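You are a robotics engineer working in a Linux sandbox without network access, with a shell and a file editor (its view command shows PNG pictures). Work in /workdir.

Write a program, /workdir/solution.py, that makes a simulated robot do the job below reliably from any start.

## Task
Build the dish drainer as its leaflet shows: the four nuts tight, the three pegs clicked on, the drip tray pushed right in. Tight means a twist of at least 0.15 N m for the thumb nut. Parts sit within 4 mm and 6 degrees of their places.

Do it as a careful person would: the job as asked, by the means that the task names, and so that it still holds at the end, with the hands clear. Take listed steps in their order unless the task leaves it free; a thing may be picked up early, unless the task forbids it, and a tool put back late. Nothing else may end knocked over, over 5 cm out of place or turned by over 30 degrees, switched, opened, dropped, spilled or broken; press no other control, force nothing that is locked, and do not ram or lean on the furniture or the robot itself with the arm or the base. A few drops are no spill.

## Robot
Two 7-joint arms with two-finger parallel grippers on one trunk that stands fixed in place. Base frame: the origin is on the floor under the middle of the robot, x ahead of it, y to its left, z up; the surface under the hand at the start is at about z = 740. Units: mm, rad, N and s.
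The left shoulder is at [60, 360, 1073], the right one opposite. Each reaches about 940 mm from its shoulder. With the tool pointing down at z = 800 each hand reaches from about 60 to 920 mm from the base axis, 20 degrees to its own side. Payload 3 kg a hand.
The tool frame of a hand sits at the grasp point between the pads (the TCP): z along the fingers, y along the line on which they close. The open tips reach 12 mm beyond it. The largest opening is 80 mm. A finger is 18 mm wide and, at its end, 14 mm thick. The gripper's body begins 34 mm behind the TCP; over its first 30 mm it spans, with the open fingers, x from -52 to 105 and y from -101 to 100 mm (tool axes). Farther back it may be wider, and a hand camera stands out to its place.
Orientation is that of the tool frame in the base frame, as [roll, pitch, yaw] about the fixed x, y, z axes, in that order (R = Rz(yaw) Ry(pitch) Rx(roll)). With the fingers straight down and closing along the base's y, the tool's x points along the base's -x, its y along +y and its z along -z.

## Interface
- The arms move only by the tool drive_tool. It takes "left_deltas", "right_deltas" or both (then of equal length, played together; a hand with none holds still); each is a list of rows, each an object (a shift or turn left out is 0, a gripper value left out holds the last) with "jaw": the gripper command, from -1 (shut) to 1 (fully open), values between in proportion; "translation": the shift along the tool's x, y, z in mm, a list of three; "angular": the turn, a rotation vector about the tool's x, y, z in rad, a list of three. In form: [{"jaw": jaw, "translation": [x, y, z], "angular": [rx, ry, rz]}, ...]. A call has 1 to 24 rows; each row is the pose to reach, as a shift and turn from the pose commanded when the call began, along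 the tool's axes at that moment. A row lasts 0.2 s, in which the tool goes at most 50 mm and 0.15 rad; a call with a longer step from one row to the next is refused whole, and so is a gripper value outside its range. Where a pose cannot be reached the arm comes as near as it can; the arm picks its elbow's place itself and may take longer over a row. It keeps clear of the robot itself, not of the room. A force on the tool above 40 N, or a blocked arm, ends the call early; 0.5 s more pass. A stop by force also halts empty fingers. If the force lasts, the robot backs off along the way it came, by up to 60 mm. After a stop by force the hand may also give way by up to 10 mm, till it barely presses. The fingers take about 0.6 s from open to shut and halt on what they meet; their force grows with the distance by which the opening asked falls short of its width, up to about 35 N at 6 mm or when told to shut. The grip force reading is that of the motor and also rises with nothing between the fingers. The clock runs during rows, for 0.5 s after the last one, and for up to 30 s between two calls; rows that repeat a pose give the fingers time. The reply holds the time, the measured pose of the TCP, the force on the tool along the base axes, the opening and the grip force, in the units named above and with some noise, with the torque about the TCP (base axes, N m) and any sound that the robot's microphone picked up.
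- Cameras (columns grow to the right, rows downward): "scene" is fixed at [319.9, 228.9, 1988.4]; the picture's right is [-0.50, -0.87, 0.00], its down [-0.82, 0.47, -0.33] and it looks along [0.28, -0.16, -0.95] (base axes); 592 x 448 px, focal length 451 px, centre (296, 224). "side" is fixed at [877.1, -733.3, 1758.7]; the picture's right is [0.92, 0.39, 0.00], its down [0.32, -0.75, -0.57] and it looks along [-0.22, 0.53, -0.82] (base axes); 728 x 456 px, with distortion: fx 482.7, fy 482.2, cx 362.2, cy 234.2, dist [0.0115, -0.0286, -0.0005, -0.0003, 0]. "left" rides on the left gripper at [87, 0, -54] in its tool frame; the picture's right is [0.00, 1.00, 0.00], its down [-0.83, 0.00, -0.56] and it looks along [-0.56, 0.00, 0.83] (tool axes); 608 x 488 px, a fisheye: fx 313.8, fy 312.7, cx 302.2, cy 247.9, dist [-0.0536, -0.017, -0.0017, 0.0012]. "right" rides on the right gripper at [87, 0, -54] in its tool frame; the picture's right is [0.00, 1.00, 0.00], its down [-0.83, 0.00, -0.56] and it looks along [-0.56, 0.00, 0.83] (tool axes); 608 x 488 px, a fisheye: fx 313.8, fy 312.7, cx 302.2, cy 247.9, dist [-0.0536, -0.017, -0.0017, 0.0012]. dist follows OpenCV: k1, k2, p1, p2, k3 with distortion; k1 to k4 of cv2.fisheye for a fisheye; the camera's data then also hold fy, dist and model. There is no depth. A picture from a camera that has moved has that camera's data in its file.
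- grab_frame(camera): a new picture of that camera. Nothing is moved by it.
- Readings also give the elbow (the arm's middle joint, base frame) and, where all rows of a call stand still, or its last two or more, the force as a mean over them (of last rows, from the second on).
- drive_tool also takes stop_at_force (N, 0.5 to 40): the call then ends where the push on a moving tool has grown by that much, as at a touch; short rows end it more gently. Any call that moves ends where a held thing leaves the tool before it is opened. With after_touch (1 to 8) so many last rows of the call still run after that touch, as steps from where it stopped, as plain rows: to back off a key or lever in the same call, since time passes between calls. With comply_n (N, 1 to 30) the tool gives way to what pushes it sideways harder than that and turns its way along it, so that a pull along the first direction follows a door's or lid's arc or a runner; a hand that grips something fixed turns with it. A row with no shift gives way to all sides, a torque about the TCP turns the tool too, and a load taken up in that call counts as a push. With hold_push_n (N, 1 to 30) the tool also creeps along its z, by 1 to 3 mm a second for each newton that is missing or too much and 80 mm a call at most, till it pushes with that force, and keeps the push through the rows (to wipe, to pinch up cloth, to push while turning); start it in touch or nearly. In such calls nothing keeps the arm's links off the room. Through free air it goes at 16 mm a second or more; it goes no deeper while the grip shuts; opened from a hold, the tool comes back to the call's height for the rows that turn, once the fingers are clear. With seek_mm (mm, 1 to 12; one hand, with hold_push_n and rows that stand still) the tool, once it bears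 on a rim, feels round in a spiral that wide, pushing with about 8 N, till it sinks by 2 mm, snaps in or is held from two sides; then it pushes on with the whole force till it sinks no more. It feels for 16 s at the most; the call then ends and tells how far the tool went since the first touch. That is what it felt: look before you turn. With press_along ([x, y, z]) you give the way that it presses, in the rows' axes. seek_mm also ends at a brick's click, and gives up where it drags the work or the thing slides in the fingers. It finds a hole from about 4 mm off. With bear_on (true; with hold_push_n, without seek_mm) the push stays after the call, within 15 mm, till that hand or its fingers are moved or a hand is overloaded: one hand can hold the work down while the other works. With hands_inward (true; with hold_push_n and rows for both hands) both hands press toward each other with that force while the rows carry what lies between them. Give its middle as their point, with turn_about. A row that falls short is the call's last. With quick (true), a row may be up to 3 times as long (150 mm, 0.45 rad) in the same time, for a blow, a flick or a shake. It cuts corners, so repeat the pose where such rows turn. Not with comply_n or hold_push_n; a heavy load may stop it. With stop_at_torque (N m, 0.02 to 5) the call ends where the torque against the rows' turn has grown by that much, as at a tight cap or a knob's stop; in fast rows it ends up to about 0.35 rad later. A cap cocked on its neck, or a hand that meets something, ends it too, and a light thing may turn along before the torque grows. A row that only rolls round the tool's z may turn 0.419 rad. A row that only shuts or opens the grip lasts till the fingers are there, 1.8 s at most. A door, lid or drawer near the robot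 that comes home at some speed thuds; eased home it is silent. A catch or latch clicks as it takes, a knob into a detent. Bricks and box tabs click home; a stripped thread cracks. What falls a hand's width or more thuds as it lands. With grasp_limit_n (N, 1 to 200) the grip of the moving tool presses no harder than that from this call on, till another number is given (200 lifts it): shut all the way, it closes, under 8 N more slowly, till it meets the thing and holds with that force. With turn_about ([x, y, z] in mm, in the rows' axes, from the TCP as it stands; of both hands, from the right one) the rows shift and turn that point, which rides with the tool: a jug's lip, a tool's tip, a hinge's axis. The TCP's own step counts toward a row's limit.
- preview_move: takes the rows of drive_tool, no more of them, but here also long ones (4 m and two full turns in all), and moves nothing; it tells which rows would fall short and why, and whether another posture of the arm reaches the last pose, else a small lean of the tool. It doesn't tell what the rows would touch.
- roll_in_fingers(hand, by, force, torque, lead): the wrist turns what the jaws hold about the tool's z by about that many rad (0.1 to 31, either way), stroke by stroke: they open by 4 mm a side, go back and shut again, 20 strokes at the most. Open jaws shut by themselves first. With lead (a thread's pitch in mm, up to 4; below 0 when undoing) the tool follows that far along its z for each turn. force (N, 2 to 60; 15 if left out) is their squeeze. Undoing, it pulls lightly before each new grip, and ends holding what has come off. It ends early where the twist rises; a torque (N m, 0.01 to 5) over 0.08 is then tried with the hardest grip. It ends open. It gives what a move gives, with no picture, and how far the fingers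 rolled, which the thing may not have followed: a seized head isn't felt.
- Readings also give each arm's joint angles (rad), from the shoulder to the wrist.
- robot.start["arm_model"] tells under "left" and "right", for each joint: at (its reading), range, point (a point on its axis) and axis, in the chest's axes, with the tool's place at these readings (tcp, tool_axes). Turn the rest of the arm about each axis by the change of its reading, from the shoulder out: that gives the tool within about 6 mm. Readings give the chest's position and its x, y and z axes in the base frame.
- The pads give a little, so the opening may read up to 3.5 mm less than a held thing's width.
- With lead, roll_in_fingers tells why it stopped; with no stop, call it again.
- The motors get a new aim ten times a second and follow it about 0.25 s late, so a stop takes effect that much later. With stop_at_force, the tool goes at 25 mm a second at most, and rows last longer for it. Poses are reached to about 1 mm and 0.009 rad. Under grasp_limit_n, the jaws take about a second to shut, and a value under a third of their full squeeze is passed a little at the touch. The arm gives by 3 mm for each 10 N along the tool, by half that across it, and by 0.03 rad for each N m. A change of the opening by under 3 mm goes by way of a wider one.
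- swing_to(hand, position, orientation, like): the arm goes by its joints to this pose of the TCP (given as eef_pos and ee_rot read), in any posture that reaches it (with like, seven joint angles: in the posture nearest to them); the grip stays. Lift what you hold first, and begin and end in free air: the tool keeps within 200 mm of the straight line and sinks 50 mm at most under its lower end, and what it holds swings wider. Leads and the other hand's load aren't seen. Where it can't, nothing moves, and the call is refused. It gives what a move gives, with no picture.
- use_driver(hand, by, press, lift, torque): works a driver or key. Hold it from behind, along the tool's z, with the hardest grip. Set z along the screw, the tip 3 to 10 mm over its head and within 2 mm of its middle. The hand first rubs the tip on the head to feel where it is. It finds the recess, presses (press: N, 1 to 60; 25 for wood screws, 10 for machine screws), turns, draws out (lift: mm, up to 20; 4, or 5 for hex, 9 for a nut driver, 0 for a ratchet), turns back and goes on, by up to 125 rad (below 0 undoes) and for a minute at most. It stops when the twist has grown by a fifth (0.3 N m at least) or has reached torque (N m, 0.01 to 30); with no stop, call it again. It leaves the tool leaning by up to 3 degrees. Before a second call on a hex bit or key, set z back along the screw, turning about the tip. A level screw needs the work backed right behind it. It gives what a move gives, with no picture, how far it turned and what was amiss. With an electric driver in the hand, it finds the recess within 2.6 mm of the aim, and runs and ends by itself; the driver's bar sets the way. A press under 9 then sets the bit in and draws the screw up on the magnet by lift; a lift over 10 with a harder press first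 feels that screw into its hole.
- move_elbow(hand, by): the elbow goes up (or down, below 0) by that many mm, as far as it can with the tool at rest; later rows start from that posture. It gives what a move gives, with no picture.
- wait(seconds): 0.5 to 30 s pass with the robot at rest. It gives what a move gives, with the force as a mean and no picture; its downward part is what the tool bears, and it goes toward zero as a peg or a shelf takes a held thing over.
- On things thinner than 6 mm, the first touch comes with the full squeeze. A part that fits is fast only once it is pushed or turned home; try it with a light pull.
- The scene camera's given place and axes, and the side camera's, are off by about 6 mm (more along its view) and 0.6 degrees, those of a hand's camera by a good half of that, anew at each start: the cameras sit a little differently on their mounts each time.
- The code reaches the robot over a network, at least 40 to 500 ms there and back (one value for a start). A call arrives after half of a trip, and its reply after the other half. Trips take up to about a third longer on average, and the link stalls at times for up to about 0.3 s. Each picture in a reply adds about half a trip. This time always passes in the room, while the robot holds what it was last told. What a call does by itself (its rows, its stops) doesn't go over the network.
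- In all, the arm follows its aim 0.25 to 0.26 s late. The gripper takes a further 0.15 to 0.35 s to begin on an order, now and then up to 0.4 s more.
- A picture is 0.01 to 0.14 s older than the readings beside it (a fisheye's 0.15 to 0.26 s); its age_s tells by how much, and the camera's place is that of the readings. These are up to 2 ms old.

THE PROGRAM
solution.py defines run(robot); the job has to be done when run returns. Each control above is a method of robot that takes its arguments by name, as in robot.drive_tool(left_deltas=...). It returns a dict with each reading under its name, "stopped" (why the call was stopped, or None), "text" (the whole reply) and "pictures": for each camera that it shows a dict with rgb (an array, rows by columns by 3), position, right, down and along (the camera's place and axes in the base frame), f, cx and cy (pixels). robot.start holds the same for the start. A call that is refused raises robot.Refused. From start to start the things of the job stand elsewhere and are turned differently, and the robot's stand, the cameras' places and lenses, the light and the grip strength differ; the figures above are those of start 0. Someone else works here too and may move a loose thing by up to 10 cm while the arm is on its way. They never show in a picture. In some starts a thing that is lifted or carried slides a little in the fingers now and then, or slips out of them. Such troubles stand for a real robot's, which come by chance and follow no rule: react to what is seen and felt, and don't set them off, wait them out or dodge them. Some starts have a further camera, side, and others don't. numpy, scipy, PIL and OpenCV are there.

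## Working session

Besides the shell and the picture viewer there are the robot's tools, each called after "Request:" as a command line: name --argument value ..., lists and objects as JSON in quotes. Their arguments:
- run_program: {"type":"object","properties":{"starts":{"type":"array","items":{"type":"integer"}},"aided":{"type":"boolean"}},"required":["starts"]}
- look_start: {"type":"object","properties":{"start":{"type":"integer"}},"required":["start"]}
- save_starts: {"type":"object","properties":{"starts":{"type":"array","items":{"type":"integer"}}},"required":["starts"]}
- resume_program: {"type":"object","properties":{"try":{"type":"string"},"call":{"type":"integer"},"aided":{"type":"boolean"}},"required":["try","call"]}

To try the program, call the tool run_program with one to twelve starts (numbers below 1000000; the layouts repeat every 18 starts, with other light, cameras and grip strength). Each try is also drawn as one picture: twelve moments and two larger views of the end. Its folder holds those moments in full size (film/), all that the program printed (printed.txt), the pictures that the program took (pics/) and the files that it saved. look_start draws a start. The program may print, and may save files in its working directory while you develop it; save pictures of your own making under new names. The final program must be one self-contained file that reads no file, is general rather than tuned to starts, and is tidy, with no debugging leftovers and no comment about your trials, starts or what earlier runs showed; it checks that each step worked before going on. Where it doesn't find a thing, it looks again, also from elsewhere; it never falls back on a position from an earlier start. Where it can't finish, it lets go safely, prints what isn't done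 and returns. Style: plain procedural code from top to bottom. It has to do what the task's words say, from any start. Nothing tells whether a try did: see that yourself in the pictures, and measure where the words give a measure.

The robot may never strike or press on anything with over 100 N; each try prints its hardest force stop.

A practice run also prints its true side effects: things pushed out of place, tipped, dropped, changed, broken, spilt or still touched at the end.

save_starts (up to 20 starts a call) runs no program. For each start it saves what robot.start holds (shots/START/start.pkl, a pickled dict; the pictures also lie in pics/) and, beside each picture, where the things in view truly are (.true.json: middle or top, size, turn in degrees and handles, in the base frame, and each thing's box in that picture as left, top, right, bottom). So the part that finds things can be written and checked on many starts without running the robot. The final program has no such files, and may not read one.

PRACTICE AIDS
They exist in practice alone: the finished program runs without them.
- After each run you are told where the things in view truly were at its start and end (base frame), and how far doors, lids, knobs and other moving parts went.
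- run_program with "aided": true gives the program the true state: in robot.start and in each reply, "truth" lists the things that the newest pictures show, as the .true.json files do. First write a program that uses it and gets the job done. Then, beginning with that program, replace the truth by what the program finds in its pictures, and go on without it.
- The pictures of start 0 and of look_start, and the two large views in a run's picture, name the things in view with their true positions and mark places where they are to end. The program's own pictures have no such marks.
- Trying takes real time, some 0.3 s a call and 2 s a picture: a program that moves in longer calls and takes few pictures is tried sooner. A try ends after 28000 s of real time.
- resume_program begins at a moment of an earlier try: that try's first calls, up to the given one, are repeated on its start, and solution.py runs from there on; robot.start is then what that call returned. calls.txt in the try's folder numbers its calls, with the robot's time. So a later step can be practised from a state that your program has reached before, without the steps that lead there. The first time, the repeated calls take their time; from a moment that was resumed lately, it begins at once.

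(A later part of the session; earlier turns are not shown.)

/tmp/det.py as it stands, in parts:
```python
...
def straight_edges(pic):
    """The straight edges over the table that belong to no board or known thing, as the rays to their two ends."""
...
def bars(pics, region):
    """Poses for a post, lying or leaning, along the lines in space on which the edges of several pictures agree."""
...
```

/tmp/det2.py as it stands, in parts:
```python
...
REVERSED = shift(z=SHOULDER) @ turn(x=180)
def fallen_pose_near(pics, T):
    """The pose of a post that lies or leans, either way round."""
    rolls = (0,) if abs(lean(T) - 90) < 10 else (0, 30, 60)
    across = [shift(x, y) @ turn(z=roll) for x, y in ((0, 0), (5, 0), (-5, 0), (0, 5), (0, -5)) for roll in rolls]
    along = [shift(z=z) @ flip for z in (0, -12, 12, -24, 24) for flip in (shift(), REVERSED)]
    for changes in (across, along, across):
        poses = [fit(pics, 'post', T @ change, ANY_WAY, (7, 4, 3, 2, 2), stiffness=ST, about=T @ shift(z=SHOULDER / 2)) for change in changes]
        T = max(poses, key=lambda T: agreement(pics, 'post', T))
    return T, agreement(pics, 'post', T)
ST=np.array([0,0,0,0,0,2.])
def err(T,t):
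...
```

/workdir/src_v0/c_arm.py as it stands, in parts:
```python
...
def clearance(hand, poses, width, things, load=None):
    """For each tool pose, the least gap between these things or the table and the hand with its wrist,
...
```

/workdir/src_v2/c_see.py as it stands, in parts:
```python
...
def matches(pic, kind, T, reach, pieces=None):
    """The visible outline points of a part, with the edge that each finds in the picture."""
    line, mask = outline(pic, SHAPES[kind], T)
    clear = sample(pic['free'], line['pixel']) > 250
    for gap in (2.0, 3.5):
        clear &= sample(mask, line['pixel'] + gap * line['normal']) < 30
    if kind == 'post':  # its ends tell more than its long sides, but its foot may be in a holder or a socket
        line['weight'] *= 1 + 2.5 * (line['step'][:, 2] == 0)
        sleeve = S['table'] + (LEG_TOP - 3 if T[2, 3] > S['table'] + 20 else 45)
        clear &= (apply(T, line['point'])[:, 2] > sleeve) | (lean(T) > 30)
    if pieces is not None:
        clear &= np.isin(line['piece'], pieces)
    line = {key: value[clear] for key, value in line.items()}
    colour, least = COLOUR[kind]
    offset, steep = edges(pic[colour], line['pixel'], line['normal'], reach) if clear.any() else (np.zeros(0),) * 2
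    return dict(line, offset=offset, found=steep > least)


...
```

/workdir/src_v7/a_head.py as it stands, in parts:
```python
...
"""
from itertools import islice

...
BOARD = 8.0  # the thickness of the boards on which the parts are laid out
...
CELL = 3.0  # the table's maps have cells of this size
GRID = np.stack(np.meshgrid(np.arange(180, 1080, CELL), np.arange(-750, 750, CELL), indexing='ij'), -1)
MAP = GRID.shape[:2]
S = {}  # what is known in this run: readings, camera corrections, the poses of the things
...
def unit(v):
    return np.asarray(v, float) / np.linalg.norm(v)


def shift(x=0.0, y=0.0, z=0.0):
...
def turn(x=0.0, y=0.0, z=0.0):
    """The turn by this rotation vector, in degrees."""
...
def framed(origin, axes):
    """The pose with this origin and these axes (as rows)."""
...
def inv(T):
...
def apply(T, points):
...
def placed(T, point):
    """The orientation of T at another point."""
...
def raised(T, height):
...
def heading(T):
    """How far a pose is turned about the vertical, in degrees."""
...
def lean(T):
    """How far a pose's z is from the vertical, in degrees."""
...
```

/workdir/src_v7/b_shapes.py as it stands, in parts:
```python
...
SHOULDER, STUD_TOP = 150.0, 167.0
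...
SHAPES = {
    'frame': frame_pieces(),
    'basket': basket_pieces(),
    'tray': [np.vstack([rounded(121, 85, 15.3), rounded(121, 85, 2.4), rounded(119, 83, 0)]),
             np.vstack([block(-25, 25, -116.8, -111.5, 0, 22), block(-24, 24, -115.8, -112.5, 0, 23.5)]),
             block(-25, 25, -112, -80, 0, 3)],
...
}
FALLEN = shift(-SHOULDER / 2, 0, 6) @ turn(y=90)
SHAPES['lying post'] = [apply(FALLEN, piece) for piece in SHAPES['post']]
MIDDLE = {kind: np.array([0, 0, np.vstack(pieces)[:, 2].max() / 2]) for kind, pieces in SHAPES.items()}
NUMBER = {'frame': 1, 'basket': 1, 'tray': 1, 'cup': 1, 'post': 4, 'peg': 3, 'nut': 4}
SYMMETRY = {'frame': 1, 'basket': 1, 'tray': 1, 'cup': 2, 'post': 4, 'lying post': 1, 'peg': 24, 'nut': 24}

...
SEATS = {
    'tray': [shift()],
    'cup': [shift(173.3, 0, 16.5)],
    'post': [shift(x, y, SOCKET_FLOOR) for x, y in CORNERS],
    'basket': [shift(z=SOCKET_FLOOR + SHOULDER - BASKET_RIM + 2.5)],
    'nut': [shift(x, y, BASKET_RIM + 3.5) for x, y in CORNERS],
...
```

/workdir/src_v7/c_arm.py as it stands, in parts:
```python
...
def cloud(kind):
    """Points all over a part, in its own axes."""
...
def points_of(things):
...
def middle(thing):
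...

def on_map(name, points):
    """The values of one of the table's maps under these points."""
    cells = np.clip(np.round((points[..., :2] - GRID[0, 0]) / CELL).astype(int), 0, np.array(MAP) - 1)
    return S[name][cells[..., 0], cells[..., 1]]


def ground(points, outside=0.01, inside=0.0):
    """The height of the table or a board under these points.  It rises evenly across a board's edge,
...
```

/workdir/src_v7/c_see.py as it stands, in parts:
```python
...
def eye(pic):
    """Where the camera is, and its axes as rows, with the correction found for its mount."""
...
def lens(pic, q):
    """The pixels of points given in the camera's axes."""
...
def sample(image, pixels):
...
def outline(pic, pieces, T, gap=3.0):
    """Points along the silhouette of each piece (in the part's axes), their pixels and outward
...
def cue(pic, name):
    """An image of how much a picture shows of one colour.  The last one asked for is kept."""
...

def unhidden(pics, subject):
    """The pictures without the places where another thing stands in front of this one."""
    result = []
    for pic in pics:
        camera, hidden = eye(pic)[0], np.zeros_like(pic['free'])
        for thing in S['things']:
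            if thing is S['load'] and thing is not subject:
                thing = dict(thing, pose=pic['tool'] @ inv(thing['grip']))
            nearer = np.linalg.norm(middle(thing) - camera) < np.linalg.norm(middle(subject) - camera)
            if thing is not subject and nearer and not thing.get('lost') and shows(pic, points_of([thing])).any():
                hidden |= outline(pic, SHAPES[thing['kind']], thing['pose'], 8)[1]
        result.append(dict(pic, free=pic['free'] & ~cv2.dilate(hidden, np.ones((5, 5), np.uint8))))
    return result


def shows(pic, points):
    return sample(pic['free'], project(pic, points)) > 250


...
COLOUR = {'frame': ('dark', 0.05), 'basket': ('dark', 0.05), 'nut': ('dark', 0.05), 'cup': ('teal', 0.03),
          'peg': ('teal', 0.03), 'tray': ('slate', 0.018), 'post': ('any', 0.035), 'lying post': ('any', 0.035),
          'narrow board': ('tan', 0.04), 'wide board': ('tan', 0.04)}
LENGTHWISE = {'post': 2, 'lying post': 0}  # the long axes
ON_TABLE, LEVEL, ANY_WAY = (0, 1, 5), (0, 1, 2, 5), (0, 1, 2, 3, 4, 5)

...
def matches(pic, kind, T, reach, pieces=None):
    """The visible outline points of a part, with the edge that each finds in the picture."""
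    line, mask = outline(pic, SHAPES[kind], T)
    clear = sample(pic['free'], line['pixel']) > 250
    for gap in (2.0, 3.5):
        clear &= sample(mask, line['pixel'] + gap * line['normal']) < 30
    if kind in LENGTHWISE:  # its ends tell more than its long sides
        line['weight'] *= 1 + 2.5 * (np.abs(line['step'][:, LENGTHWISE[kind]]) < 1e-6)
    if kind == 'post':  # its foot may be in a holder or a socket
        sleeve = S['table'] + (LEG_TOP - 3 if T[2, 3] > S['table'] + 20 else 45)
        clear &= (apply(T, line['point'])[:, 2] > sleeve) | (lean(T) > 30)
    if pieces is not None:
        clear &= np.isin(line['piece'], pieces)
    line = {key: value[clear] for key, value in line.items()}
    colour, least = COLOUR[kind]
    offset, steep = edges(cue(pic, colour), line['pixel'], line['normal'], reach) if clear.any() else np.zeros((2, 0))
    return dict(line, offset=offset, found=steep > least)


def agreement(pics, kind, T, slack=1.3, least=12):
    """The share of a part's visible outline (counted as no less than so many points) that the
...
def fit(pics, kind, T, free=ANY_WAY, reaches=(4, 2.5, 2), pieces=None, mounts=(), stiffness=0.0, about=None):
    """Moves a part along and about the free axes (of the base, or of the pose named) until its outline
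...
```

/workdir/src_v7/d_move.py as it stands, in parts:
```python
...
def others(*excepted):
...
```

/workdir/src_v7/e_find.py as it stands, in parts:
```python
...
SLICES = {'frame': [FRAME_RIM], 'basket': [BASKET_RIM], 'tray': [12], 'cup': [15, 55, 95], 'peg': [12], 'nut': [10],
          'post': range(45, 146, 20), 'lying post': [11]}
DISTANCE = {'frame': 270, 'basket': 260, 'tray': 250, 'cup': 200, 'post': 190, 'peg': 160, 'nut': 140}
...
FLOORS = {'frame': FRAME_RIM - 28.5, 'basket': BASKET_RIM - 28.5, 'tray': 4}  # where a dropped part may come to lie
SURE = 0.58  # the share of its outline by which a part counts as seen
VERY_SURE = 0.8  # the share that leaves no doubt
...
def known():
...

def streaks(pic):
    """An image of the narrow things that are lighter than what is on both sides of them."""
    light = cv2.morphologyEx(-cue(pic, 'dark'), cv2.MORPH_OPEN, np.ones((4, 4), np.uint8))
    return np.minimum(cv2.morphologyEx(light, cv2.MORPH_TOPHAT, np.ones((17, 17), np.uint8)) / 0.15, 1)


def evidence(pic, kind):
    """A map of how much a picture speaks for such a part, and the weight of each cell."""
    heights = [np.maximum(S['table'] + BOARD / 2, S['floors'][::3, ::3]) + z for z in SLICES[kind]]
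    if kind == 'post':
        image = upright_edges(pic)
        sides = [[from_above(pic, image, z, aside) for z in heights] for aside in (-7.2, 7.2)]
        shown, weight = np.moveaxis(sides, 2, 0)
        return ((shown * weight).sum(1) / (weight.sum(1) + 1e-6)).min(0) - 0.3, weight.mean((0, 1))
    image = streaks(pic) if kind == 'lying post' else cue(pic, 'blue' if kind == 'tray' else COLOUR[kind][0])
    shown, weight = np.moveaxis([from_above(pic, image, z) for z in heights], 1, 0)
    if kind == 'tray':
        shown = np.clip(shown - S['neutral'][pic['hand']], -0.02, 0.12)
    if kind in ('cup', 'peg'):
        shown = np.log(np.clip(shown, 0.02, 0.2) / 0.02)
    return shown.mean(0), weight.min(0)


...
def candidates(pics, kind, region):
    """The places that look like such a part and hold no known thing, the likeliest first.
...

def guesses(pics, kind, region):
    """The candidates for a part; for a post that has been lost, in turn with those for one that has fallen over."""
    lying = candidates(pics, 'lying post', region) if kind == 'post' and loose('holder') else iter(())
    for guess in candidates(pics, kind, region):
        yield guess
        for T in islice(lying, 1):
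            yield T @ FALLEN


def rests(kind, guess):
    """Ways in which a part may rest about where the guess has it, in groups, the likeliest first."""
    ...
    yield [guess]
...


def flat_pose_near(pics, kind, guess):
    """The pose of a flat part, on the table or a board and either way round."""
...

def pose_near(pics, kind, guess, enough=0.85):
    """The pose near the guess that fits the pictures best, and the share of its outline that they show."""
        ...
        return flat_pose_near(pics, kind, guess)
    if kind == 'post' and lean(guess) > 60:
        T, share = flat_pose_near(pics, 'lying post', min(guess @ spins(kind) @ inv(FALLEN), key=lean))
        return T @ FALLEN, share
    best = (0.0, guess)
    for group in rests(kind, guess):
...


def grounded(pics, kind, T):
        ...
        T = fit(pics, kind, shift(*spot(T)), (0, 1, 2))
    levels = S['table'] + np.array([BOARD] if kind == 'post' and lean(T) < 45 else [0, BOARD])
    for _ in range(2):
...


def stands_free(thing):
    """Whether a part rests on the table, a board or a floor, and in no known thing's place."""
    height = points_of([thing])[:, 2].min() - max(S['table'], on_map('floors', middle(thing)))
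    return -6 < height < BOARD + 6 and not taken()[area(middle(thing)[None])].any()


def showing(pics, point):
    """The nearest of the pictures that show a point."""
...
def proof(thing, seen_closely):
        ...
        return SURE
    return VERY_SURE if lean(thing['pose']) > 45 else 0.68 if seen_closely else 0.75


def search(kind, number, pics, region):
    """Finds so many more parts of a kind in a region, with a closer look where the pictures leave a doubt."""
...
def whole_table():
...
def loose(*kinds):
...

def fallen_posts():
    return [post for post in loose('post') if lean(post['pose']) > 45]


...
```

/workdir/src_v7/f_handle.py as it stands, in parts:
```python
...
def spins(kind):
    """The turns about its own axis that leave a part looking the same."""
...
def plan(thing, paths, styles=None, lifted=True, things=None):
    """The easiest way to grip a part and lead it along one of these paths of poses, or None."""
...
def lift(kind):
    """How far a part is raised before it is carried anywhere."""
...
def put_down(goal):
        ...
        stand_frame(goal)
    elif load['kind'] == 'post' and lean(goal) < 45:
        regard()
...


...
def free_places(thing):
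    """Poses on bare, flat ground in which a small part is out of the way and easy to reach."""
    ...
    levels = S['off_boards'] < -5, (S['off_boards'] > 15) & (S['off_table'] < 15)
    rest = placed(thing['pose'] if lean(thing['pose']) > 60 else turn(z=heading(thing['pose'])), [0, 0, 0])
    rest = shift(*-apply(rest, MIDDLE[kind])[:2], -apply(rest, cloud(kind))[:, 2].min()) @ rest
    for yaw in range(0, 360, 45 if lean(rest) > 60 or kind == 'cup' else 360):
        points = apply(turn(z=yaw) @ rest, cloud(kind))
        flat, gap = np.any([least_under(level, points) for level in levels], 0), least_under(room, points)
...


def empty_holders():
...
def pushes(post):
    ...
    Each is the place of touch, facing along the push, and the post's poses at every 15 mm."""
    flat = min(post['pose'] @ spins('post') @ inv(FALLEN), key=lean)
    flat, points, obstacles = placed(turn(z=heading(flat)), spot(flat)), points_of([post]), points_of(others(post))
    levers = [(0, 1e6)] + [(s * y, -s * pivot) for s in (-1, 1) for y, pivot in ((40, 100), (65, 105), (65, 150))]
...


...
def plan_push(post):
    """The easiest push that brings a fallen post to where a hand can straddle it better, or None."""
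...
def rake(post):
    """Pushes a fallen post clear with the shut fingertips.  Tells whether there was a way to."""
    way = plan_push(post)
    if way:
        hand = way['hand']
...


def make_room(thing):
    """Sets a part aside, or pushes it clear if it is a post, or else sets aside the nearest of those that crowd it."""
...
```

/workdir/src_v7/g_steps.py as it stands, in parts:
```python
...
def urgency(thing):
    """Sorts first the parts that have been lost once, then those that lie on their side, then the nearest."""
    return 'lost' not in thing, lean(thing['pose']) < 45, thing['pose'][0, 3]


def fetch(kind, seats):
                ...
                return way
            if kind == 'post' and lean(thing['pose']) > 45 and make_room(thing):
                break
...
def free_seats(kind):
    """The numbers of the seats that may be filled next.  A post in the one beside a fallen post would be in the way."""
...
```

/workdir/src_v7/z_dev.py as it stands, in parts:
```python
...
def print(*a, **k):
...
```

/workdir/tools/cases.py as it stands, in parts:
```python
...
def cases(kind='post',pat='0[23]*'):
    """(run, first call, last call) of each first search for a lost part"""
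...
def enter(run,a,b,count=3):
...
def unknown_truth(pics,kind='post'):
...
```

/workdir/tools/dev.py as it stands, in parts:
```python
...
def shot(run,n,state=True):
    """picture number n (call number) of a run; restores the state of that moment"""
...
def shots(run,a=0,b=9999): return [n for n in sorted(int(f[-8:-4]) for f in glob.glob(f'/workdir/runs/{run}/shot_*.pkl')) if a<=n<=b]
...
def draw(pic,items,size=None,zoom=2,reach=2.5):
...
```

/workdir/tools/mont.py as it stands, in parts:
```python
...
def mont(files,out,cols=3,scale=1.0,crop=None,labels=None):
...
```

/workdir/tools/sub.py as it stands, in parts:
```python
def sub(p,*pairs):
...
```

```bash
cd /workdir; python3 - <<'EOF'
s=open('/tmp/det2.py').read()
a=s.index('def fallen_pose_near('); b=s.index('ST=np')
s=s[:a]+'''def sunk(T):
    """How deep a post in this pose would be in the table or a board."""
    points = apply(T, cloud('post'))
    return max((ground(points, 0, 10) - points[:, 2]).max(), 0)

def fallen_pose_near(pics, T):
    """The pose of a post that lies or leans, either way round."""
    rolls = (0,) if abs(lean(T) - 90) < 10 else (0, 30, 60)
    across = [shift(x, y) @ turn(z=roll) for x, y in ((0, 0), (5, 0), (-5, 0), (0, 5), (0, -5)) for roll in rolls]
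    along = [shift(z=z) @ flip for z in (0, -12, 12, -24, 24) for flip in (shift(), REVERSED)]
    share = -9
    for changes in (across, along, across):
        for guess in T @ changes:
            guess = raised(guess, sunk(guess))
            guess = fit(pics, 'post', guess, ON_TABLE, (7, 4, 3))
            guess = fit(pics, 'post', guess, ANY_WAY, (3, 2, 2), stiffness=ST, about=guess @ shift(z=SHOULDER / 2))
            score = agreement(pics, 'post', guess, least=200) - max(sunk(guess) - 1.5, 0) / 10
            if score > share:
                T, share = guess, score
    return T, share
'''+s[b:]
s=s.replace("ST=np.array([0,0,0,0,0,2.])","ST=np.array([.3,.3,0,.3,.3,2.])")
open('/tmp/det2.py','w').write(s)
EOF
cd /tmp; python3 /tmp/det2.py 3;  python3 /tmp/det2.py 7 | grep -E '^(2000|2004|2006|2007|2010)'
```

```text
rt54 335 90 2s 0.92( 0.5  -1.1 L  -0 r 1) 0.57(83.7 -71.7 L  -2 r 0) 0.44(64.8  20.2 L  -0 r 0) 
rt57 282 90 4s 0.88( 0.8  -1.5 L  -1 r 0) 0.53( 9.9   1.9 L  -0 r 1) 0.40(120.8   5.3 L -12 r30) | close 0.80( 1.8  -4.9 L   1 r 0) old 0.80( 1.9  -1.6 L  -1 r 1)
rt59 278 90 3s 0.89( 0.9  -0.9 L  -0 r 0) 0.47(56.3 -18.3 L -27 r 0) 0.61(22.1   7.2 L   1 r 0) | close 0.63( 0.9  -2.5 L   0 r 0) old 0.63( 0.5  -1.4 L   0 r 0)
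rt60 300 90 3s 0.50(83.9 -50.1 L  -5 r 0) 0.76( 1.2 -15.2 L   0 r 1) 0.64(12.1 -15.0 L   1 r 0) | close 0.91( 0.2  -0.8 L   0 r 2) old 0.73( 0.2  -5.4 L  -0 r 2)
rt64 349 90 3s 0.86( 1.4  -1.2 L  -0 r 1) 0.38(94.5   6.8 L   2 r 0) 0.61(152.8   9.7 L   0 r 0) | close 0.77( 1.1  -1.3 L  -2 r 0) old 0.84( 1.3  -0.1 L  -1 r 1)
rt59 337 90 3s 0.70( 4.6  -2.9 L   0 r 0) 0.53(77.4  -6.0 L  -0 r 0) 0.52(71.5 -23.4 L   0 r 0) | close 0.81( 0.6   0.6 L   0 r 0) old 0.82( 0.7   0.6 L  -0 r 0)
2000 268 35 2s 0.43(148.8 153.9 L  52 r 0) 0.46(158.8 139.3 L 108 r29) 0.74(146.2  91.8 L  52 r 1) 
2000 485 35 2s 0.60(404.3 -525.8 L  44 r 1) 0.54(533.5 270.7 L  90 r 1) 0.60(254.8 552.6 L  52 r 0) 
2001 283 90 3s 0.87( 0.8   0.8 L   0 r 1) 0.53(25.0 -16.5 L  -1 r 0) | close 0.74( 0.3   2.5 L   0 r 2) old 0.74( 0.4   1.9 L  -0 r 1)
2001 420 90 2s 0.91( 2.1   0.5 L  -1 r 0) 0.90( 2.7   0.5 L  -1 r 0) 0.44(44.7 -11.3 L   1 r 1) | close 0.86( 0.3   0.1 L  -0 r 2) old 0.86( 0.3   0.1 L  -0 r 3)
2002 300 94 3s 0.81( 2.9 -17.5 L  -8 r 2) 0.82( 2.7 -17.0 L  -8 r 2) 0.55(28.3  19.5 L   2 r 0) | close 0.87( 0.5  -0.7 L   0 r 4) old 0.85( 0.5  -0.7 L   0 r 3)
2002 446 90 2s 0.81( 0.2  -0.8 L   0 r 0) 0.80( 0.2  -0.8 L   0 r 1) 0.41(17.9 -34.2 L  -0 r 0) | close 0.87( 0.4  -0.4 L  -0 r 2) old 0.84( 0.4  -0.5 L  -0 r 3)
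2003 229 90 2s 0.82( 0.7  -0.3 L  -1 r 0) 0.45(36.2  -4.1 L  -1 r 0) 0.40(12.7 263.8 L   2 r 0) 
2002 512 87 4s 0.89( 2.4   0.1 L  -0 r 0) 0.87( 2.5  -0.1 L  -0 r 0) 0.65(16.3  -5.0 L -10 r 0) | close 0.77( 1.8   2.2 L  -1 r 0) old 0.77( 1.7  -0.6 L   1 r 1)
2004 240 64 3s 0.88( 0.7  -0.6 L   0 r 0) 0.83(168.9 -155.7 L  21 r 0) 0.89( 0.6  -0.5 L   0 r 0) 
2005 244 90 2s 0.92( 0.8   0.0 L  -0 r 2) 0.58(27.2  -6.3 L   0 r 1) 0.59(17.0   8.8 L   0 r 0) | close 0.91( 0.4  -0.3 L  -0 r 1) old 0.90( 0.4  -0.3 L  -0 r 0)
2005 325 90 3s 0.94( 0.6  -0.2 L  -0 r 1) 0.54(28.6   1.3 L   0 r 0) 0.94( 0.6  -0.2 L  -0 r 1) | close 0.90( 0.4  -0.1 L  -0 r 0) old 0.88( 0.4  -0.1 L  -0 r 0)
2005 445 90 3s 0.92( 0.4   0.2 L  -0 r 2) 0.53(27.0 -12.0 L   0 r 0) 0.70( 6.1   2.8 L   4 r 2) | close 0.84( 0.8   0.4 L   0 r 2) old 0.82( 0.8  -0.8 L   1 r 3)
2005 487 90 3s 0.90( 0.2  -2.2 L   1 r 0) 0.78( 7.6  -1.1 L   1 r 1) 0.51(41.9 -13.1 L  -1 r 1) | close 0.87( 0.4  -0.9 L  -0 r 1) old 0.87( 0.4  -0.9 L  -0 r 1)
2006 264 65 3s 0.83( 0.9   0.1 L  -0 r 0) 0.63(36.7  -8.1 L  23 r 0) 0.82( 0.9   0.1 L  -0 r 1) 
2008 428 90 2s 0.83( 1.5  -0.6 L   0 r 1) 0.49(28.4   6.6 L   1 r 0) 0.84( 1.5  -0.6 L   0 r 1) | close 0.75( 1.0  -0.1 L  -0 r 1) old 0.75( 1.1   0.0 L  -0 r 1)
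2007 275 36 5s 0.89( 0.5   0.1 L   0 r 1) 0.77( 2.8  20.5 L   1 r30) 0.46(24.9   0.3 L 108 r 1) 
2009 369 93 3s 0.80( 4.9   0.4 L  -3 r 2) 0.58(23.0  -7.6 L  -1 r 0) 0.59(16.5 -20.0 L -18 r30) | close 0.77( 0.9   0.1 L  -0 r 2) old 0.56( 4.9   1.2 L  -0 r 1)
2010 257 93 2s 0.77( 0.6  -0.8 L   1 r 0) 0.55(314.0 -49.4 L  -3 r 1) 0.24(223.4 -159.7 L  -9 r 0) 
2009 488 90 4s 0.75( 3.3  -3.9 L  -1 r 2) 0.51(69.8 -64.8 L -34 r30) 0.63(101.2 -107.3 L  -2 r 0) | close 0.75( 1.3  -1.6 L   0 r 3) old 0.64( 1.3  -5.1 L  -0 r 2)
2011 322 90 3s 0.92( 1.0   0.3 L  -0 r 1) 0.53(26.0  13.5 L  -1 r 0) 0.56(25.6  13.5 L  -0 r 0) | close 0.72( 0.5  -0.5 L  -0 r 1) old 0.72( 0.5  -0.4 L  -0 r 0)
2011 391 90 4s 0.77( 8.0  -3.0 L  -0 r 2) 0.74( 8.2  -0.2 L  -1 r 1) 0.46(29.1   0.5 L  -0 r 0) | close 0.75(11.7  -3.8 L   0 r 3) old 0.78( 1.2  -0.1 L  -0 r 5)
2000 268 35 7s 0.81( 1.6   0.1 L   1 r31) 0.69( 1.7 -12.1 L   1 r29) 0.22(291.5 160.6 L  50 r 0) 
2000 485 35 7s 0.58(272.3 649.9 L  56 r 0) 0.69(244.7 642.1 L  54 r 0) 0.58(339.7 -586.1 L  49 r 0) 
2004 240 64 5s 0.91( 0.5  -0.9 L   0 r 0) 0.91( 0.6  -1.0 L   0 r 1) 0.55(25.0  -7.3 L  23 r 1) 
2006 264 65 5s 0.91( 0.6   0.1 L   0 r 2) 0.49(26.1  -4.3 L  17 r 1) 0.47(40.3 -11.2 L  29 r 0) 
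2007 275 36 6s 0.91( 0.5   0.1 L   0 r 2) 0.77( 0.7 -30.2 L 108 r 2) 0.46(15.5  -7.6 L  -1 r29) 
2010 257 93 4s 0.79( 0.5  -0.7 L   1 r 0) 0.61( 5.2  -4.4 L   5 r 1) 0.44(22.6   1.7 L  -5 r 1) 
```

```bash
cd /tmp; cat > /tmp/det3.py <<'EOF'
from det2 import *
ims=[]
for c in [c for c in cases() if (c[0][-4:],c[1]) in (('2011',391),('2009',488),('2004',240))]:
    pics=enter(*c,3); t=unknown_truth(pics)
    T=list(islice(bars(pics,whole_table()),2))[c[1]==240]; th={'kind':'post','pose':T}; near=unhidden(showing(pics,middle(th)),th)
    T,s=fallen_pose_near(near,T)
    P=unhidden([shot(c[0],n,False) for n in shots(c[0],c[2]+1)[:2]],th); T2,s=fallen_pose_near(P,T)
    ims+=[draw(p,[('post',T)],440) for p in pics]+[draw(p,[('post',T2)],440) for p in P]
mont(ims,'/workdir/view/lean.png',5,0.85)
EOF
python3 det3.py
```

```text
(no output)
```

View /workdir/view/lean.png

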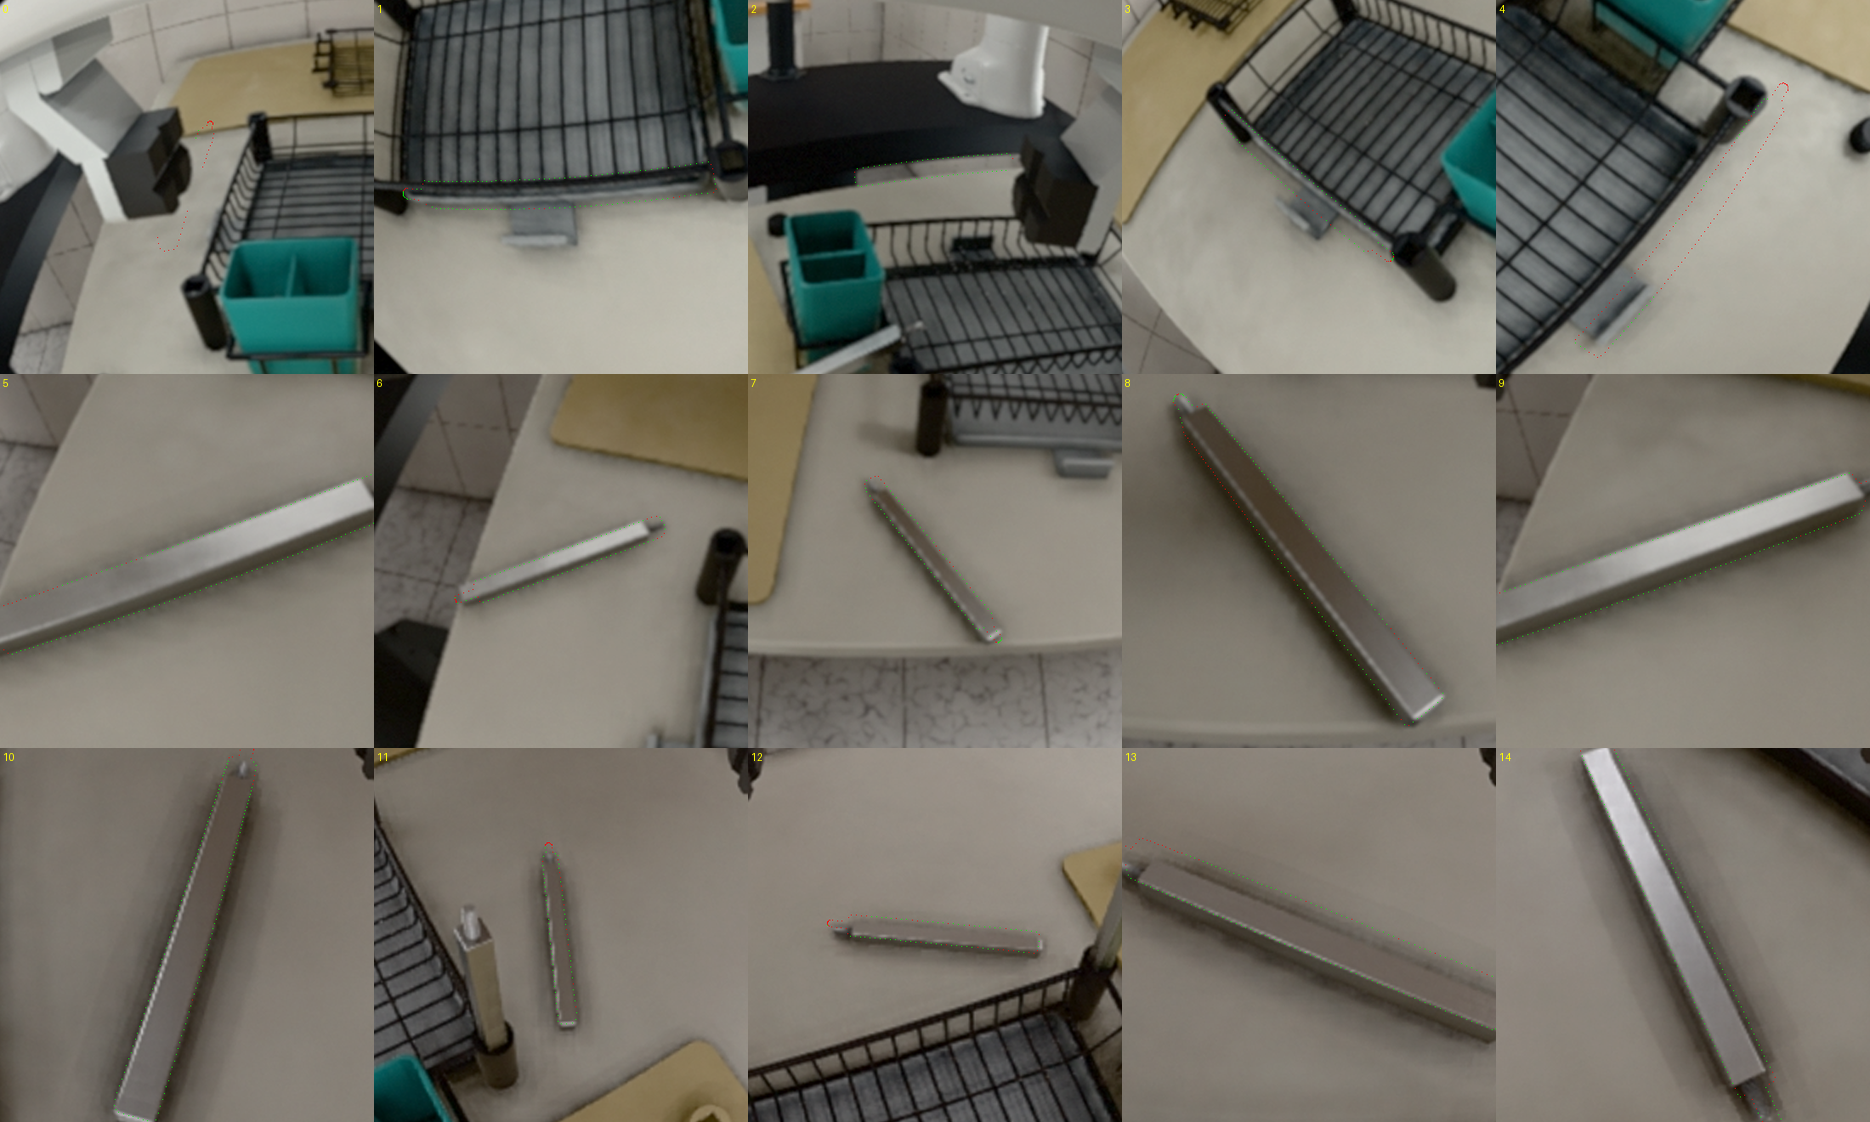

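```bash
cd /workdir; cat > /tmp/ed3.py <<'EOF'
import sys; sys.path.insert(0,'tools')
from sub import sub
def cut(p,a,b,new=''):
    s=open(p).read(); i=s.index(a); j=s.index(b,i); open(p,'w').write(s[:i]+new+s[j:])
sub('src/a_head.py',("from itertools import islice","from itertools import combinations, islice, product"),
("    return np.asarray(v, float) / np.linalg.norm(v)\n","    return np.asarray(v, float) / np.linalg.norm(v, axis=-1, keepdims=True)\n"))
sub('src/b_shapes.py',("""FALLEN = shift(-SHOULDER / 2, 0, 6) @ turn(y=90)
SHAPES['lying post'] = [apply(FALLEN, piece) for piece in SHAPES['post']]
""",""),("'lying post': 1, ",""),
("NUMBER = {","TOPPLED = 20  # degrees; a part that leans more than this no longer stands by itself\nNUMBER = {"))
sub('src/c_arm.py',('''def on_map(name, points):
    """The values of one of the table's maps under these points."""
    cells = np.clip(np.round((points[..., :2] - GRID[0, 0]) / CELL).astype(int), 0, np.array(MAP) - 1)
    return S[name][cells[..., 0], cells[..., 1]]
''','''def cells_under(points):
    cells = np.clip(np.round((points[..., :2] - GRID[0, 0]) / CELL).astype(int), 0, np.array(MAP) - 1)
    return cells[..., 0], cells[..., 1]


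def on_map(name, points):
    """The values of one of the table's maps under these points."""
    return S[name][cells_under(points)]
'''))
sub('src/c_see.py',("'post': ('any', 0.035), 'lying post': ('any', 0.035),","'post': ('any', 0.035),"),
("LENGTHWISE = {'post': 2, 'lying post': 0}  # the long axes\n",""),
('''    if kind in LENGTHWISE:  # its ends tell more than its long sides
        line['weight'] *= 1 + 2.5 * (np.abs(line['step'][:, LENGTHWISE[kind]]) < 1e-6)
    if kind == 'post':  # its foot may be in a holder or a socket
''','''    if kind == 'post':  # its ends tell more than its long sides, but its foot may be in a holder or a socket
        line['weight'] *= 1 + 2.5 * (np.abs(line['step'][:, 2]) < 1e-6)
'''),("(lean(T) > 30)","(lean(T) > TOPPLED)"))
E='src/e_find.py'
sub(E,(", 'lying post': [11]}","}"),
("image = streaks(pic) if kind == 'lying post' else cue(","image = cue("))
cut(E,"def streaks(","def evidence(")
cut(E,"def guesses(","def rests(",'''def straight_edges(pic):
    """The straight edges over the table that belong to no board or known thing, as the rays to their two ends."""
    centre, axes = eye(pic)
    rays = np.dstack([*np.meshgrid(np.arange(-400, 400), np.arange(-320, 260)), np.full((580, 800), pic['f'])])
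    view = np.uint8(np.clip(190 * sample(cue(pic, 'any'), lens(pic, rays)), 0, 255))
    found = [cv2.createLineSegmentDetector().detect(plane)[0] for plane in cv2.split(view)[::2]]
    ends = np.vstack([np.zeros((0, 1, 4))] + [lines for lines in found if lines is not None]).reshape(-1, 2, 2)
    ends = unit((ends[np.linalg.norm(ends[:, 0] - ends[:, 1], axis=1) > 18] @ np.eye(2, 3) + rays[0, 0]) @ axes)
    behind = np.linspace(ends[:, 0], ends[:, 1], 20)
    behind = centre + behind * (S['table'] + BOARD / 2 - centre[2]) / np.minimum(behind[..., 2:], -0.01)
    unknown = shows(without(pic, [thing for thing in known() if thing['kind'] != 'tray']), behind)
    unknown &= np.abs(on_map('off_boards', behind)) > 8
    return ends[(unknown.mean(0) > 0.4) & (on_map('off_table', behind).min(0) < 60) & (ends[..., 2].min(1) < -0.4)]


def shared_axes(first, second):
    """The two ends of each piece of a post's axis that would explain an edge in each of two pictures."""
    (a, A), (b, B) = first, second
    planes_a, planes_b = unit(np.cross(A[:, 0], A[:, 1])), unit(np.cross(B[:, 0], B[:, 1]))
    for side_a, side_b in product(POST_SIDES, repeat=2):
        start = a + side_a * planes_a
        far = ((b - start) @ planes_b.T + side_b)[:, None] / (A @ planes_b.T)
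        ends = (start[:, None, None] + far[..., None] * A[:, :, None]).transpose(0, 2, 1, 3)
        ends = ends[np.sum(unit(ends.mean(2) - b) * unit(B.mean(1)), 2) > np.sum(B[:, 0] * B[:, 1], 1) - 0.005]
        heights, length = ends[..., 2] - S['table'], np.linalg.norm(ends[:, 0] - ends[:, 1], axis=1)
        yield from ends[(heights.min(1) > 0) & (heights.max(1) < 200) & (length < STUD_TOP)]


def edges_beside(centre, ends, points, ways):
    """For each side of these lines in space: how much of each edge runs beside them, and how far along them."""
    rays, out = ends.transpose(1, 2, 0), centre - points
    slant = 1 - (ways @ rays) ** 2
    along = (np.sum(out * ways, 1, keepdims=True) - (ways @ rays) * (out @ rays)) / slant
    aside = np.cross(out, ways) @ rays / np.sqrt(slant)
    span = np.ptp(along, axis=0)
    span *= (np.abs(along).max(0) < 130) & (span < STUD_TOP)
    return np.array([span * (np.abs(aside - side).max(0) < 3) for side in POST_SIDES]), along.mean(0)


def fallen_candidates(pics, region):
    """Poses for a post, however it lies or leans, on which the edges of several pictures agree; the likeliest first."""
    seen = [(eye(pic)[0], straight_edges(pic)) for pic in pics[-8:]]
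    lines = np.reshape([line for pair in combinations(seen, 2) for line in shared_axes(*pair)], (-1, 2, 3))
    lines = lines[region[cells_under(lines)].min(1) > 0]
    points, ways = lines.mean(1), unit(lines[:, 0] - lines[:, 1])
    score, lengths, moments = np.zeros((3, len(lines)))
    for (centre, ends), some in product(seen, np.array_split(np.arange(len(lines)), 10)):
        span, along = edges_beside(centre, ends, points[some], ways[some])
        score[some] += np.sqrt(np.minimum(span.sum(2), 200)).sum(0) * region[cells_under(points[some])]
        lengths[some] += span.sum((0, 2))
        moments[some] += (span * along).sum((0, 2))
    while score.max(initial=0) > 0:
        k = score.argmax()
        way = ways[k] * np.copysign(1, ways[k, 2])
        side = unit(np.cross([0, 0, 1], way))
        yield framed(points[k] + ways[k] * moments[k] / lengths[k] - SHOULDER / 2 * way, [np.cross(side, way), side, way])
        score[(np.linalg.norm(np.cross(points - points[k], way), axis=1) < 15) & (np.abs(ways @ way) > 0.97)] = 0


def guesses(pics, kind, region):
    """The candidates for a part; for a post that has been lost, in turn with those for one that has fallen over."""
    fallen = fallen_candidates(pics, region) if kind == 'post' and loose('holder') else iter(())
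    for guess in candidates(pics, kind, region):
        yield from islice(fallen, 1)
        yield guess


''')
sub(E,("for aside in (-7.2, 7.2)]","for aside in POST_SIDES]"),
("SURE = 0.58 ","POST_SIDES = (-7.2, 7.2)  # about how far a post's outline is from its axis\nSURE = 0.58 "),
('''def pose_near(pics, kind, guess, enough=0.85):''','''def clearance(T):
    """How high a post in this pose is over the table and the boards; 0 if it is well over them on another thing."""
    points = apply(T, cloud('post'))
    height = (points[:, 2] - ground(points, 0, 10)).min()
    foot = points[points[:, 2] < points[:, 2].min() + 25]
    return 0 if height > 15 and cdist(foot, points_of(known() + loose('holder'))).min() < 5 else height


def fallen_pose_near(pics, guess):
    """The pose of a post that lies or leans, either way round."""
    rolls = (0,) if abs(lean(guess) - 90) < 10 else (0, 30, 60)
    across = [shift(x, y) @ turn(z=roll) for x, y in ((0, 0), (5, 0), (-5, 0), (0, 5), (0, -5)) for roll in rolls]
    along = [shift(z=z) @ flip for z in (0, -12, 12, -24, 24) for flip in (shift(), shift(z=SHOULDER) @ turn(x=180))]
    stiffness, best = np.array([0.3, 0.3, 0, 0.1, 0.1, 2]), (-np.inf, guess)
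    for changes in (across, along, across):
        for T in best[1] @ changes:
            T = fit(pics, 'post', raised(T, -min(clearance(T), 15)), ON_TABLE, (7, 4, 3))
            T = fit(pics, 'post', T, ANY_WAY, (4, 3, 2, 2), stiffness=stiffness, about=T @ shift(z=SHOULDER / 2))
            share = agreement(pics, 'post', T, least=200) - max(abs(clearance(T)) - 1.5, 0) / 20
            best = max(best, (share, T), key=lambda item: item[0])
    return best[::-1]


def pose_near(pics, kind, guess, enough=0.85):'''),
('''    if kind == 'post' and lean(guess) > 60:
        T, share = flat_pose_near(pics, 'lying post', min(guess @ spins(kind) @ inv(FALLEN), key=lean))
        return T @ FALLEN, share
''','''    if kind == 'post' and lean(guess) > TOPPLED:
        return fallen_pose_near(pics, guess)
'''),
("if kind == 'post' and lean(T) < 45 else [0, BOARD]","if kind == 'post' else [0, BOARD]"),
('''    """Whether a part rests on the table, a board or a floor, and in no known thing's place."""
''','''    """Whether a part rests on the table, a board or a floor, and in no known thing's place."""
    if is_fallen_post(thing):
        return abs(clearance(thing['pose'])) < 4
'''),
("return VERY_SURE if lean(thing['pose']) > 45 else 0.68 if seen_closely else 0.75","return (0.68 if seen_closely else 0.75) + 0.05 * is_fallen_post(thing)"),
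('''def fallen_posts():
    return [post for post in loose('post') if lean(post['pose']) > 45]
''','''def is_fallen_post(thing):
    return thing['kind'] == 'post' and lean(thing['pose']) > TOPPLED


def fallen_posts():
    return [post for post in loose('post') if is_fallen_post(post)]
'''))
cut('src/c_see.py',"def unhidden(","def shows(",'''def without(pic, things):
    """A picture without the places where these things are."""
    hidden = np.zeros_like(pic['free'])
    for thing in things:
        if shows(pic, points_of([thing])).any():
            hidden |= outline(pic, SHAPES[thing['kind']], thing['pose'], 8)[1]
    return dict(pic, free=pic['free'] & ~cv2.dilate(hidden, np.ones((5, 5), np.uint8)))


def unhidden(pics, subject):
    """The pictures without the places where another thing stands in front of this one."""
    result = []
    for pic in pics:
        things = [dict(thing, pose=pic['tool'] @ inv(thing['grip'])) if thing is S['load'] else thing
                  for thing in others(subject) if not thing.get('lost')]
        distances = cdist([middle(thing) for thing in things + [subject]], [eye(pic)[0]])[:, 0]
        result.append(without(pic, [thing for thing, far in zip(things, distances) if far < distances[-1]]))
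    return result


''')
sub('src/f_handle.py',
('''    rest = placed(thing['pose'] if lean(thing['pose']) > 60 else turn(z=heading(thing['pose'])), [0, 0, 0])
''','''    rest = placed(thing['pose'] if lean(thing['pose']) > 60 else turn(z=heading(thing['pose'])), [0, 0, 0])
    if kind == 'post' or lean(rest) > 135:
        rest = turn(y=90)
'''),
('''    flat = min(post['pose'] @ spins('post') @ inv(FALLEN), key=lean)
''','''    flat = min(post['pose'] @ spins('post') @ turn(y=-90) @ shift(SHOULDER / 2, 0, -6), key=lean)
'''),
("    way = plan_push(post)\n","    way = abs(lean(post['pose']) - 90) < 10 and plan_push(post)\n"),
('"""Pushes a fallen post clear with','"""Pushes a post that lies flat clear with'),
("lean(goal) < 45:","lean(goal) < TOPPLED:"))
sub('src/g_steps.py',("lean(thing['pose']) < 45, thing","lean(thing['pose']) < TOPPLED, thing"),
("if kind == 'post' and lean(thing['pose']) > 45 and make_room(thing):","if is_fallen_post(thing) and make_room(thing):"))
EOF
python3 /tmp/ed3.py; ./mk.sh /tmp/m0.py; awk 'length>120{print FILENAME": "FNR}' src/[a-y]_*.py
cat > /tmp/det4.py <<'EOF'
import sys; sys.path.insert(0,'/workdir/tools')
from cases import *
def err(T,t):
    d=apply(inv(T),t['centre'])-[0,0,83.5]; roll=np.degrees(np.arcsin(min(abs(T[2,0]),abs(T[2,1]))/max(np.hypot(*T[2,:2]),1e-6)))
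    return '(%4.1f %5.1f L%4.0f r%2.0f)'%(np.hypot(*d[:2]),d[2],lean(T)-t['tilt'],roll)
class Stop(Exception): pass
solution.log=lambda *a:None
def one(c):
    pics=enter(*c,3); t=unknown_truth(pics)
    if not t or t['centre'][2]<700 or c[0]<'029': return
    rest=shots(*c)[3:9]; looks=[]; t0=time.time()
    def v(target,*a,**k):
        looks.append(int(np.linalg.norm(target-t['centre'])))
        if not rest: raise Stop
        return [shot(c[0],rest.pop(0),False) for _ in rest[:2]]
    solution.views=v
    last=middle([x for x in S['things'] if x.get('lost')][0])
    try: th=search('post',1,pics,np.linalg.norm(GRID-last[:2],axis=2)<220)[0]
    except (Stop,Trouble): return print(c[0][-4:],c[1],t['tilt'],'NOT FOUND',looks,'%.0f from last'%np.linalg.norm((last-t['centre'])[:2]))
    txt=''; dt=time.time()-t0
    L=[l for l in open(f'/workdir/runs/{c[0]}/dev.log') if re.match(r' *[\d.]+ #\d+',l) and int(re.search(r'#(\d+)',l).group(1))>=c[2]]
    S['things']=[x for x in S['things'] if not x.get('lost')]
    if L and 'found' in L[0]:
        P=unhidden([shot(c[0],n,False) for n in shots(c[0],c[2]+1)[:2]],th)
        T2,s2=pose_near(P,'post',th['pose']); txt='| close %.2f%s'%(s2,err(T2,t))
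    if 20<t['tilt']<80:
        S['tried']=[]; S['hand']='right'
        paths=[[raised(S['frame']['pose']@SEATS['post'][k],z) for z in (0,lift('post'))] for k in free_seats('post')]
        for name,P in (('seat',paths),('holder',[[p,raised(p,67)] for p in empty_holders()]),('aside',[[p,raised(p,67)] for p in free_places(th)])):
            w=P and plan(th,P); txt+=' %s %s'%(name,w and '%.1f'%w['cost'])
    print(c[0][-4:],c[1],t['tilt'],'%.0fs'%dt,looks,err(th['pose'],t),txt,flush=True)
if __name__=='__main__':
    import multiprocessing as mp
    mp.Pool(2).map(one,cases(),1)
EOF
python3 /tmp/det4.py
```

```text
src/e_find.py: 182
rt37 278 0 1s [] ( 0.4   0.8 L   0 r33) | close 0.92( 0.3   1.1 L   0 r43)
rt40 285 0 2s [] ( 0.8  -0.6 L   0 r13) | close 0.87( 1.1  -0.4 L   0 r42)
rt51 392 7 2s [] (403.6 -319.5 L  83 r 2) 
rt54 335 90 2s [] ( 0.5  -1.2 L  -0 r 1) 
rt57 282 90 3s [] ( 0.7  -3.4 L   0 r 0) | close 0.79( 1.8  -1.8 L  -1 r 0)
rt59 278 90 8s [23] ( 1.9  -2.5 L  -0 r 2) | close 0.64( 0.5  -0.8 L  -0 r 2)
rt64 349 90 1s [] ( 1.4  -1.2 L  -0 r 1) | close 0.79( 1.3  -0.1 L  -1 r 0)
rt60 300 90 9s [103] ( 1.2  -0.9 L   0 r 1) | close 0.92( 0.3  -0.8 L   0 r 1)
rt59 337 90 30s [4, 19, 227] ( 0.7  -0.3 L   0 r 2) | close 0.82( 0.6   0.6 L  -0 r 2)
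2000 268 35 31s [211, 166, 44] ( 1.1  -0.3 L  -0 r29)  seat 1.2 holder 1.5 aside None
2001 283 90 2s [] ( 0.7   0.7 L   0 r 1) | close 0.85( 0.3  -0.2 L  -0 r 2)
2001 420 90 2s [] ( 2.1   0.6 L  -1 r 0) | close 0.87( 0.4   0.1 L  -0 r 4)
2002 300 94 7s [22] ( 2.7   0.5 L   0 r 3) | close 0.88( 0.5  -0.8 L   0 r 4)
2002 446 90 1s [] ( 0.2  -0.8 L   0 r 0) | close 0.87( 0.4  -0.5 L  -0 r 2)
2002 512 87 2s [] ( 1.5  -0.3 L  -1 r 1) | close 0.76( 0.6  -0.5 L  -1 r 1)
2003 229 90 2s [] ( 0.9  -0.3 L  -0 r 1) 
2003 408 0 2s [] ( 0.3  -1.0 L   0 r 9) | close 0.90( 0.2  -1.0 L   0 r 2)
2004 240 64 2s [] ( 0.6  -0.6 L   0 r 0)  seat None holder None aside 8.0
2005 244 90 2s [] ( 0.8   0.1 L  -0 r 1) | close 0.91( 0.4  -0.3 L  -0 r 1)
2005 325 90 2s [] ( 0.6  -0.1 L  -0 r 1) | close 0.89( 0.4  -0.2 L  -0 r 0)
2005 445 90 2s [] ( 0.3   0.2 L  -0 r 2) | close 0.86( 0.8  -0.6 L   0 r 3)
2005 487 90 2s [] ( 0.5  -2.3 L   2 r 1) | close 0.88( 0.4  -1.0 L  -0 r 1)
2005 528 0 1s [] ( 0.7  -0.4 L   0 r31) | close 0.99( 0.5  -0.4 L   0 r41)
2006 264 65 3s [] ( 1.0   0.1 L  -0 r 1)  seat None holder None aside 5.6
2008 331 0 1s [] ( 0.8  -0.7 L   0 r20) | close 0.91( 1.0  -0.7 L   0 r 9)
2008 428 90 1s [] ( 1.5  -0.8 L   0 r 1) | close 0.76( 1.0  -0.1 L  -0 r 1)
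2009 279 0 1s [] ( 0.3  -1.3 L   0 r38) | close 0.92( 0.4  -1.3 L   0 r12)
2000 485 35 NOT FOUND [691, 679, 523, 635] 626 from last
2007 275 36 2s [] ( 0.5   0.1 L   0 r 1)  seat 3.4 holder 2.5 aside 4.9
2009 488 90 1s [] ( 2.1  -0.5 L   2 r 2) | close 0.68( 3.2  -1.3 L   2 r 2)
2010 196 0 1s [] ( 0.3  -1.1 L   0 r 9) | close 0.87( 0.3  -1.1 L   0 r 3)
2009 369 93 6s [20] ( 2.8  -0.2 L  -0 r 3) | close 0.79( 0.9   0.1 L  -0 r 2)
2011 272 0 1s [] ( 0.3  -0.7 L   0 r15) | close 0.91( 0.4  -0.7 L   0 r14)
2011 322 90 1s [] ( 0.9   0.3 L  -0 r 1) | close 0.72( 0.5  -0.4 L  -0 r 0)
2010 257 93 8s [18] ( 0.7  -0.6 L   1 r 0) 
2011 391 90 NOT FOUND [8, 25] 15 from last
```

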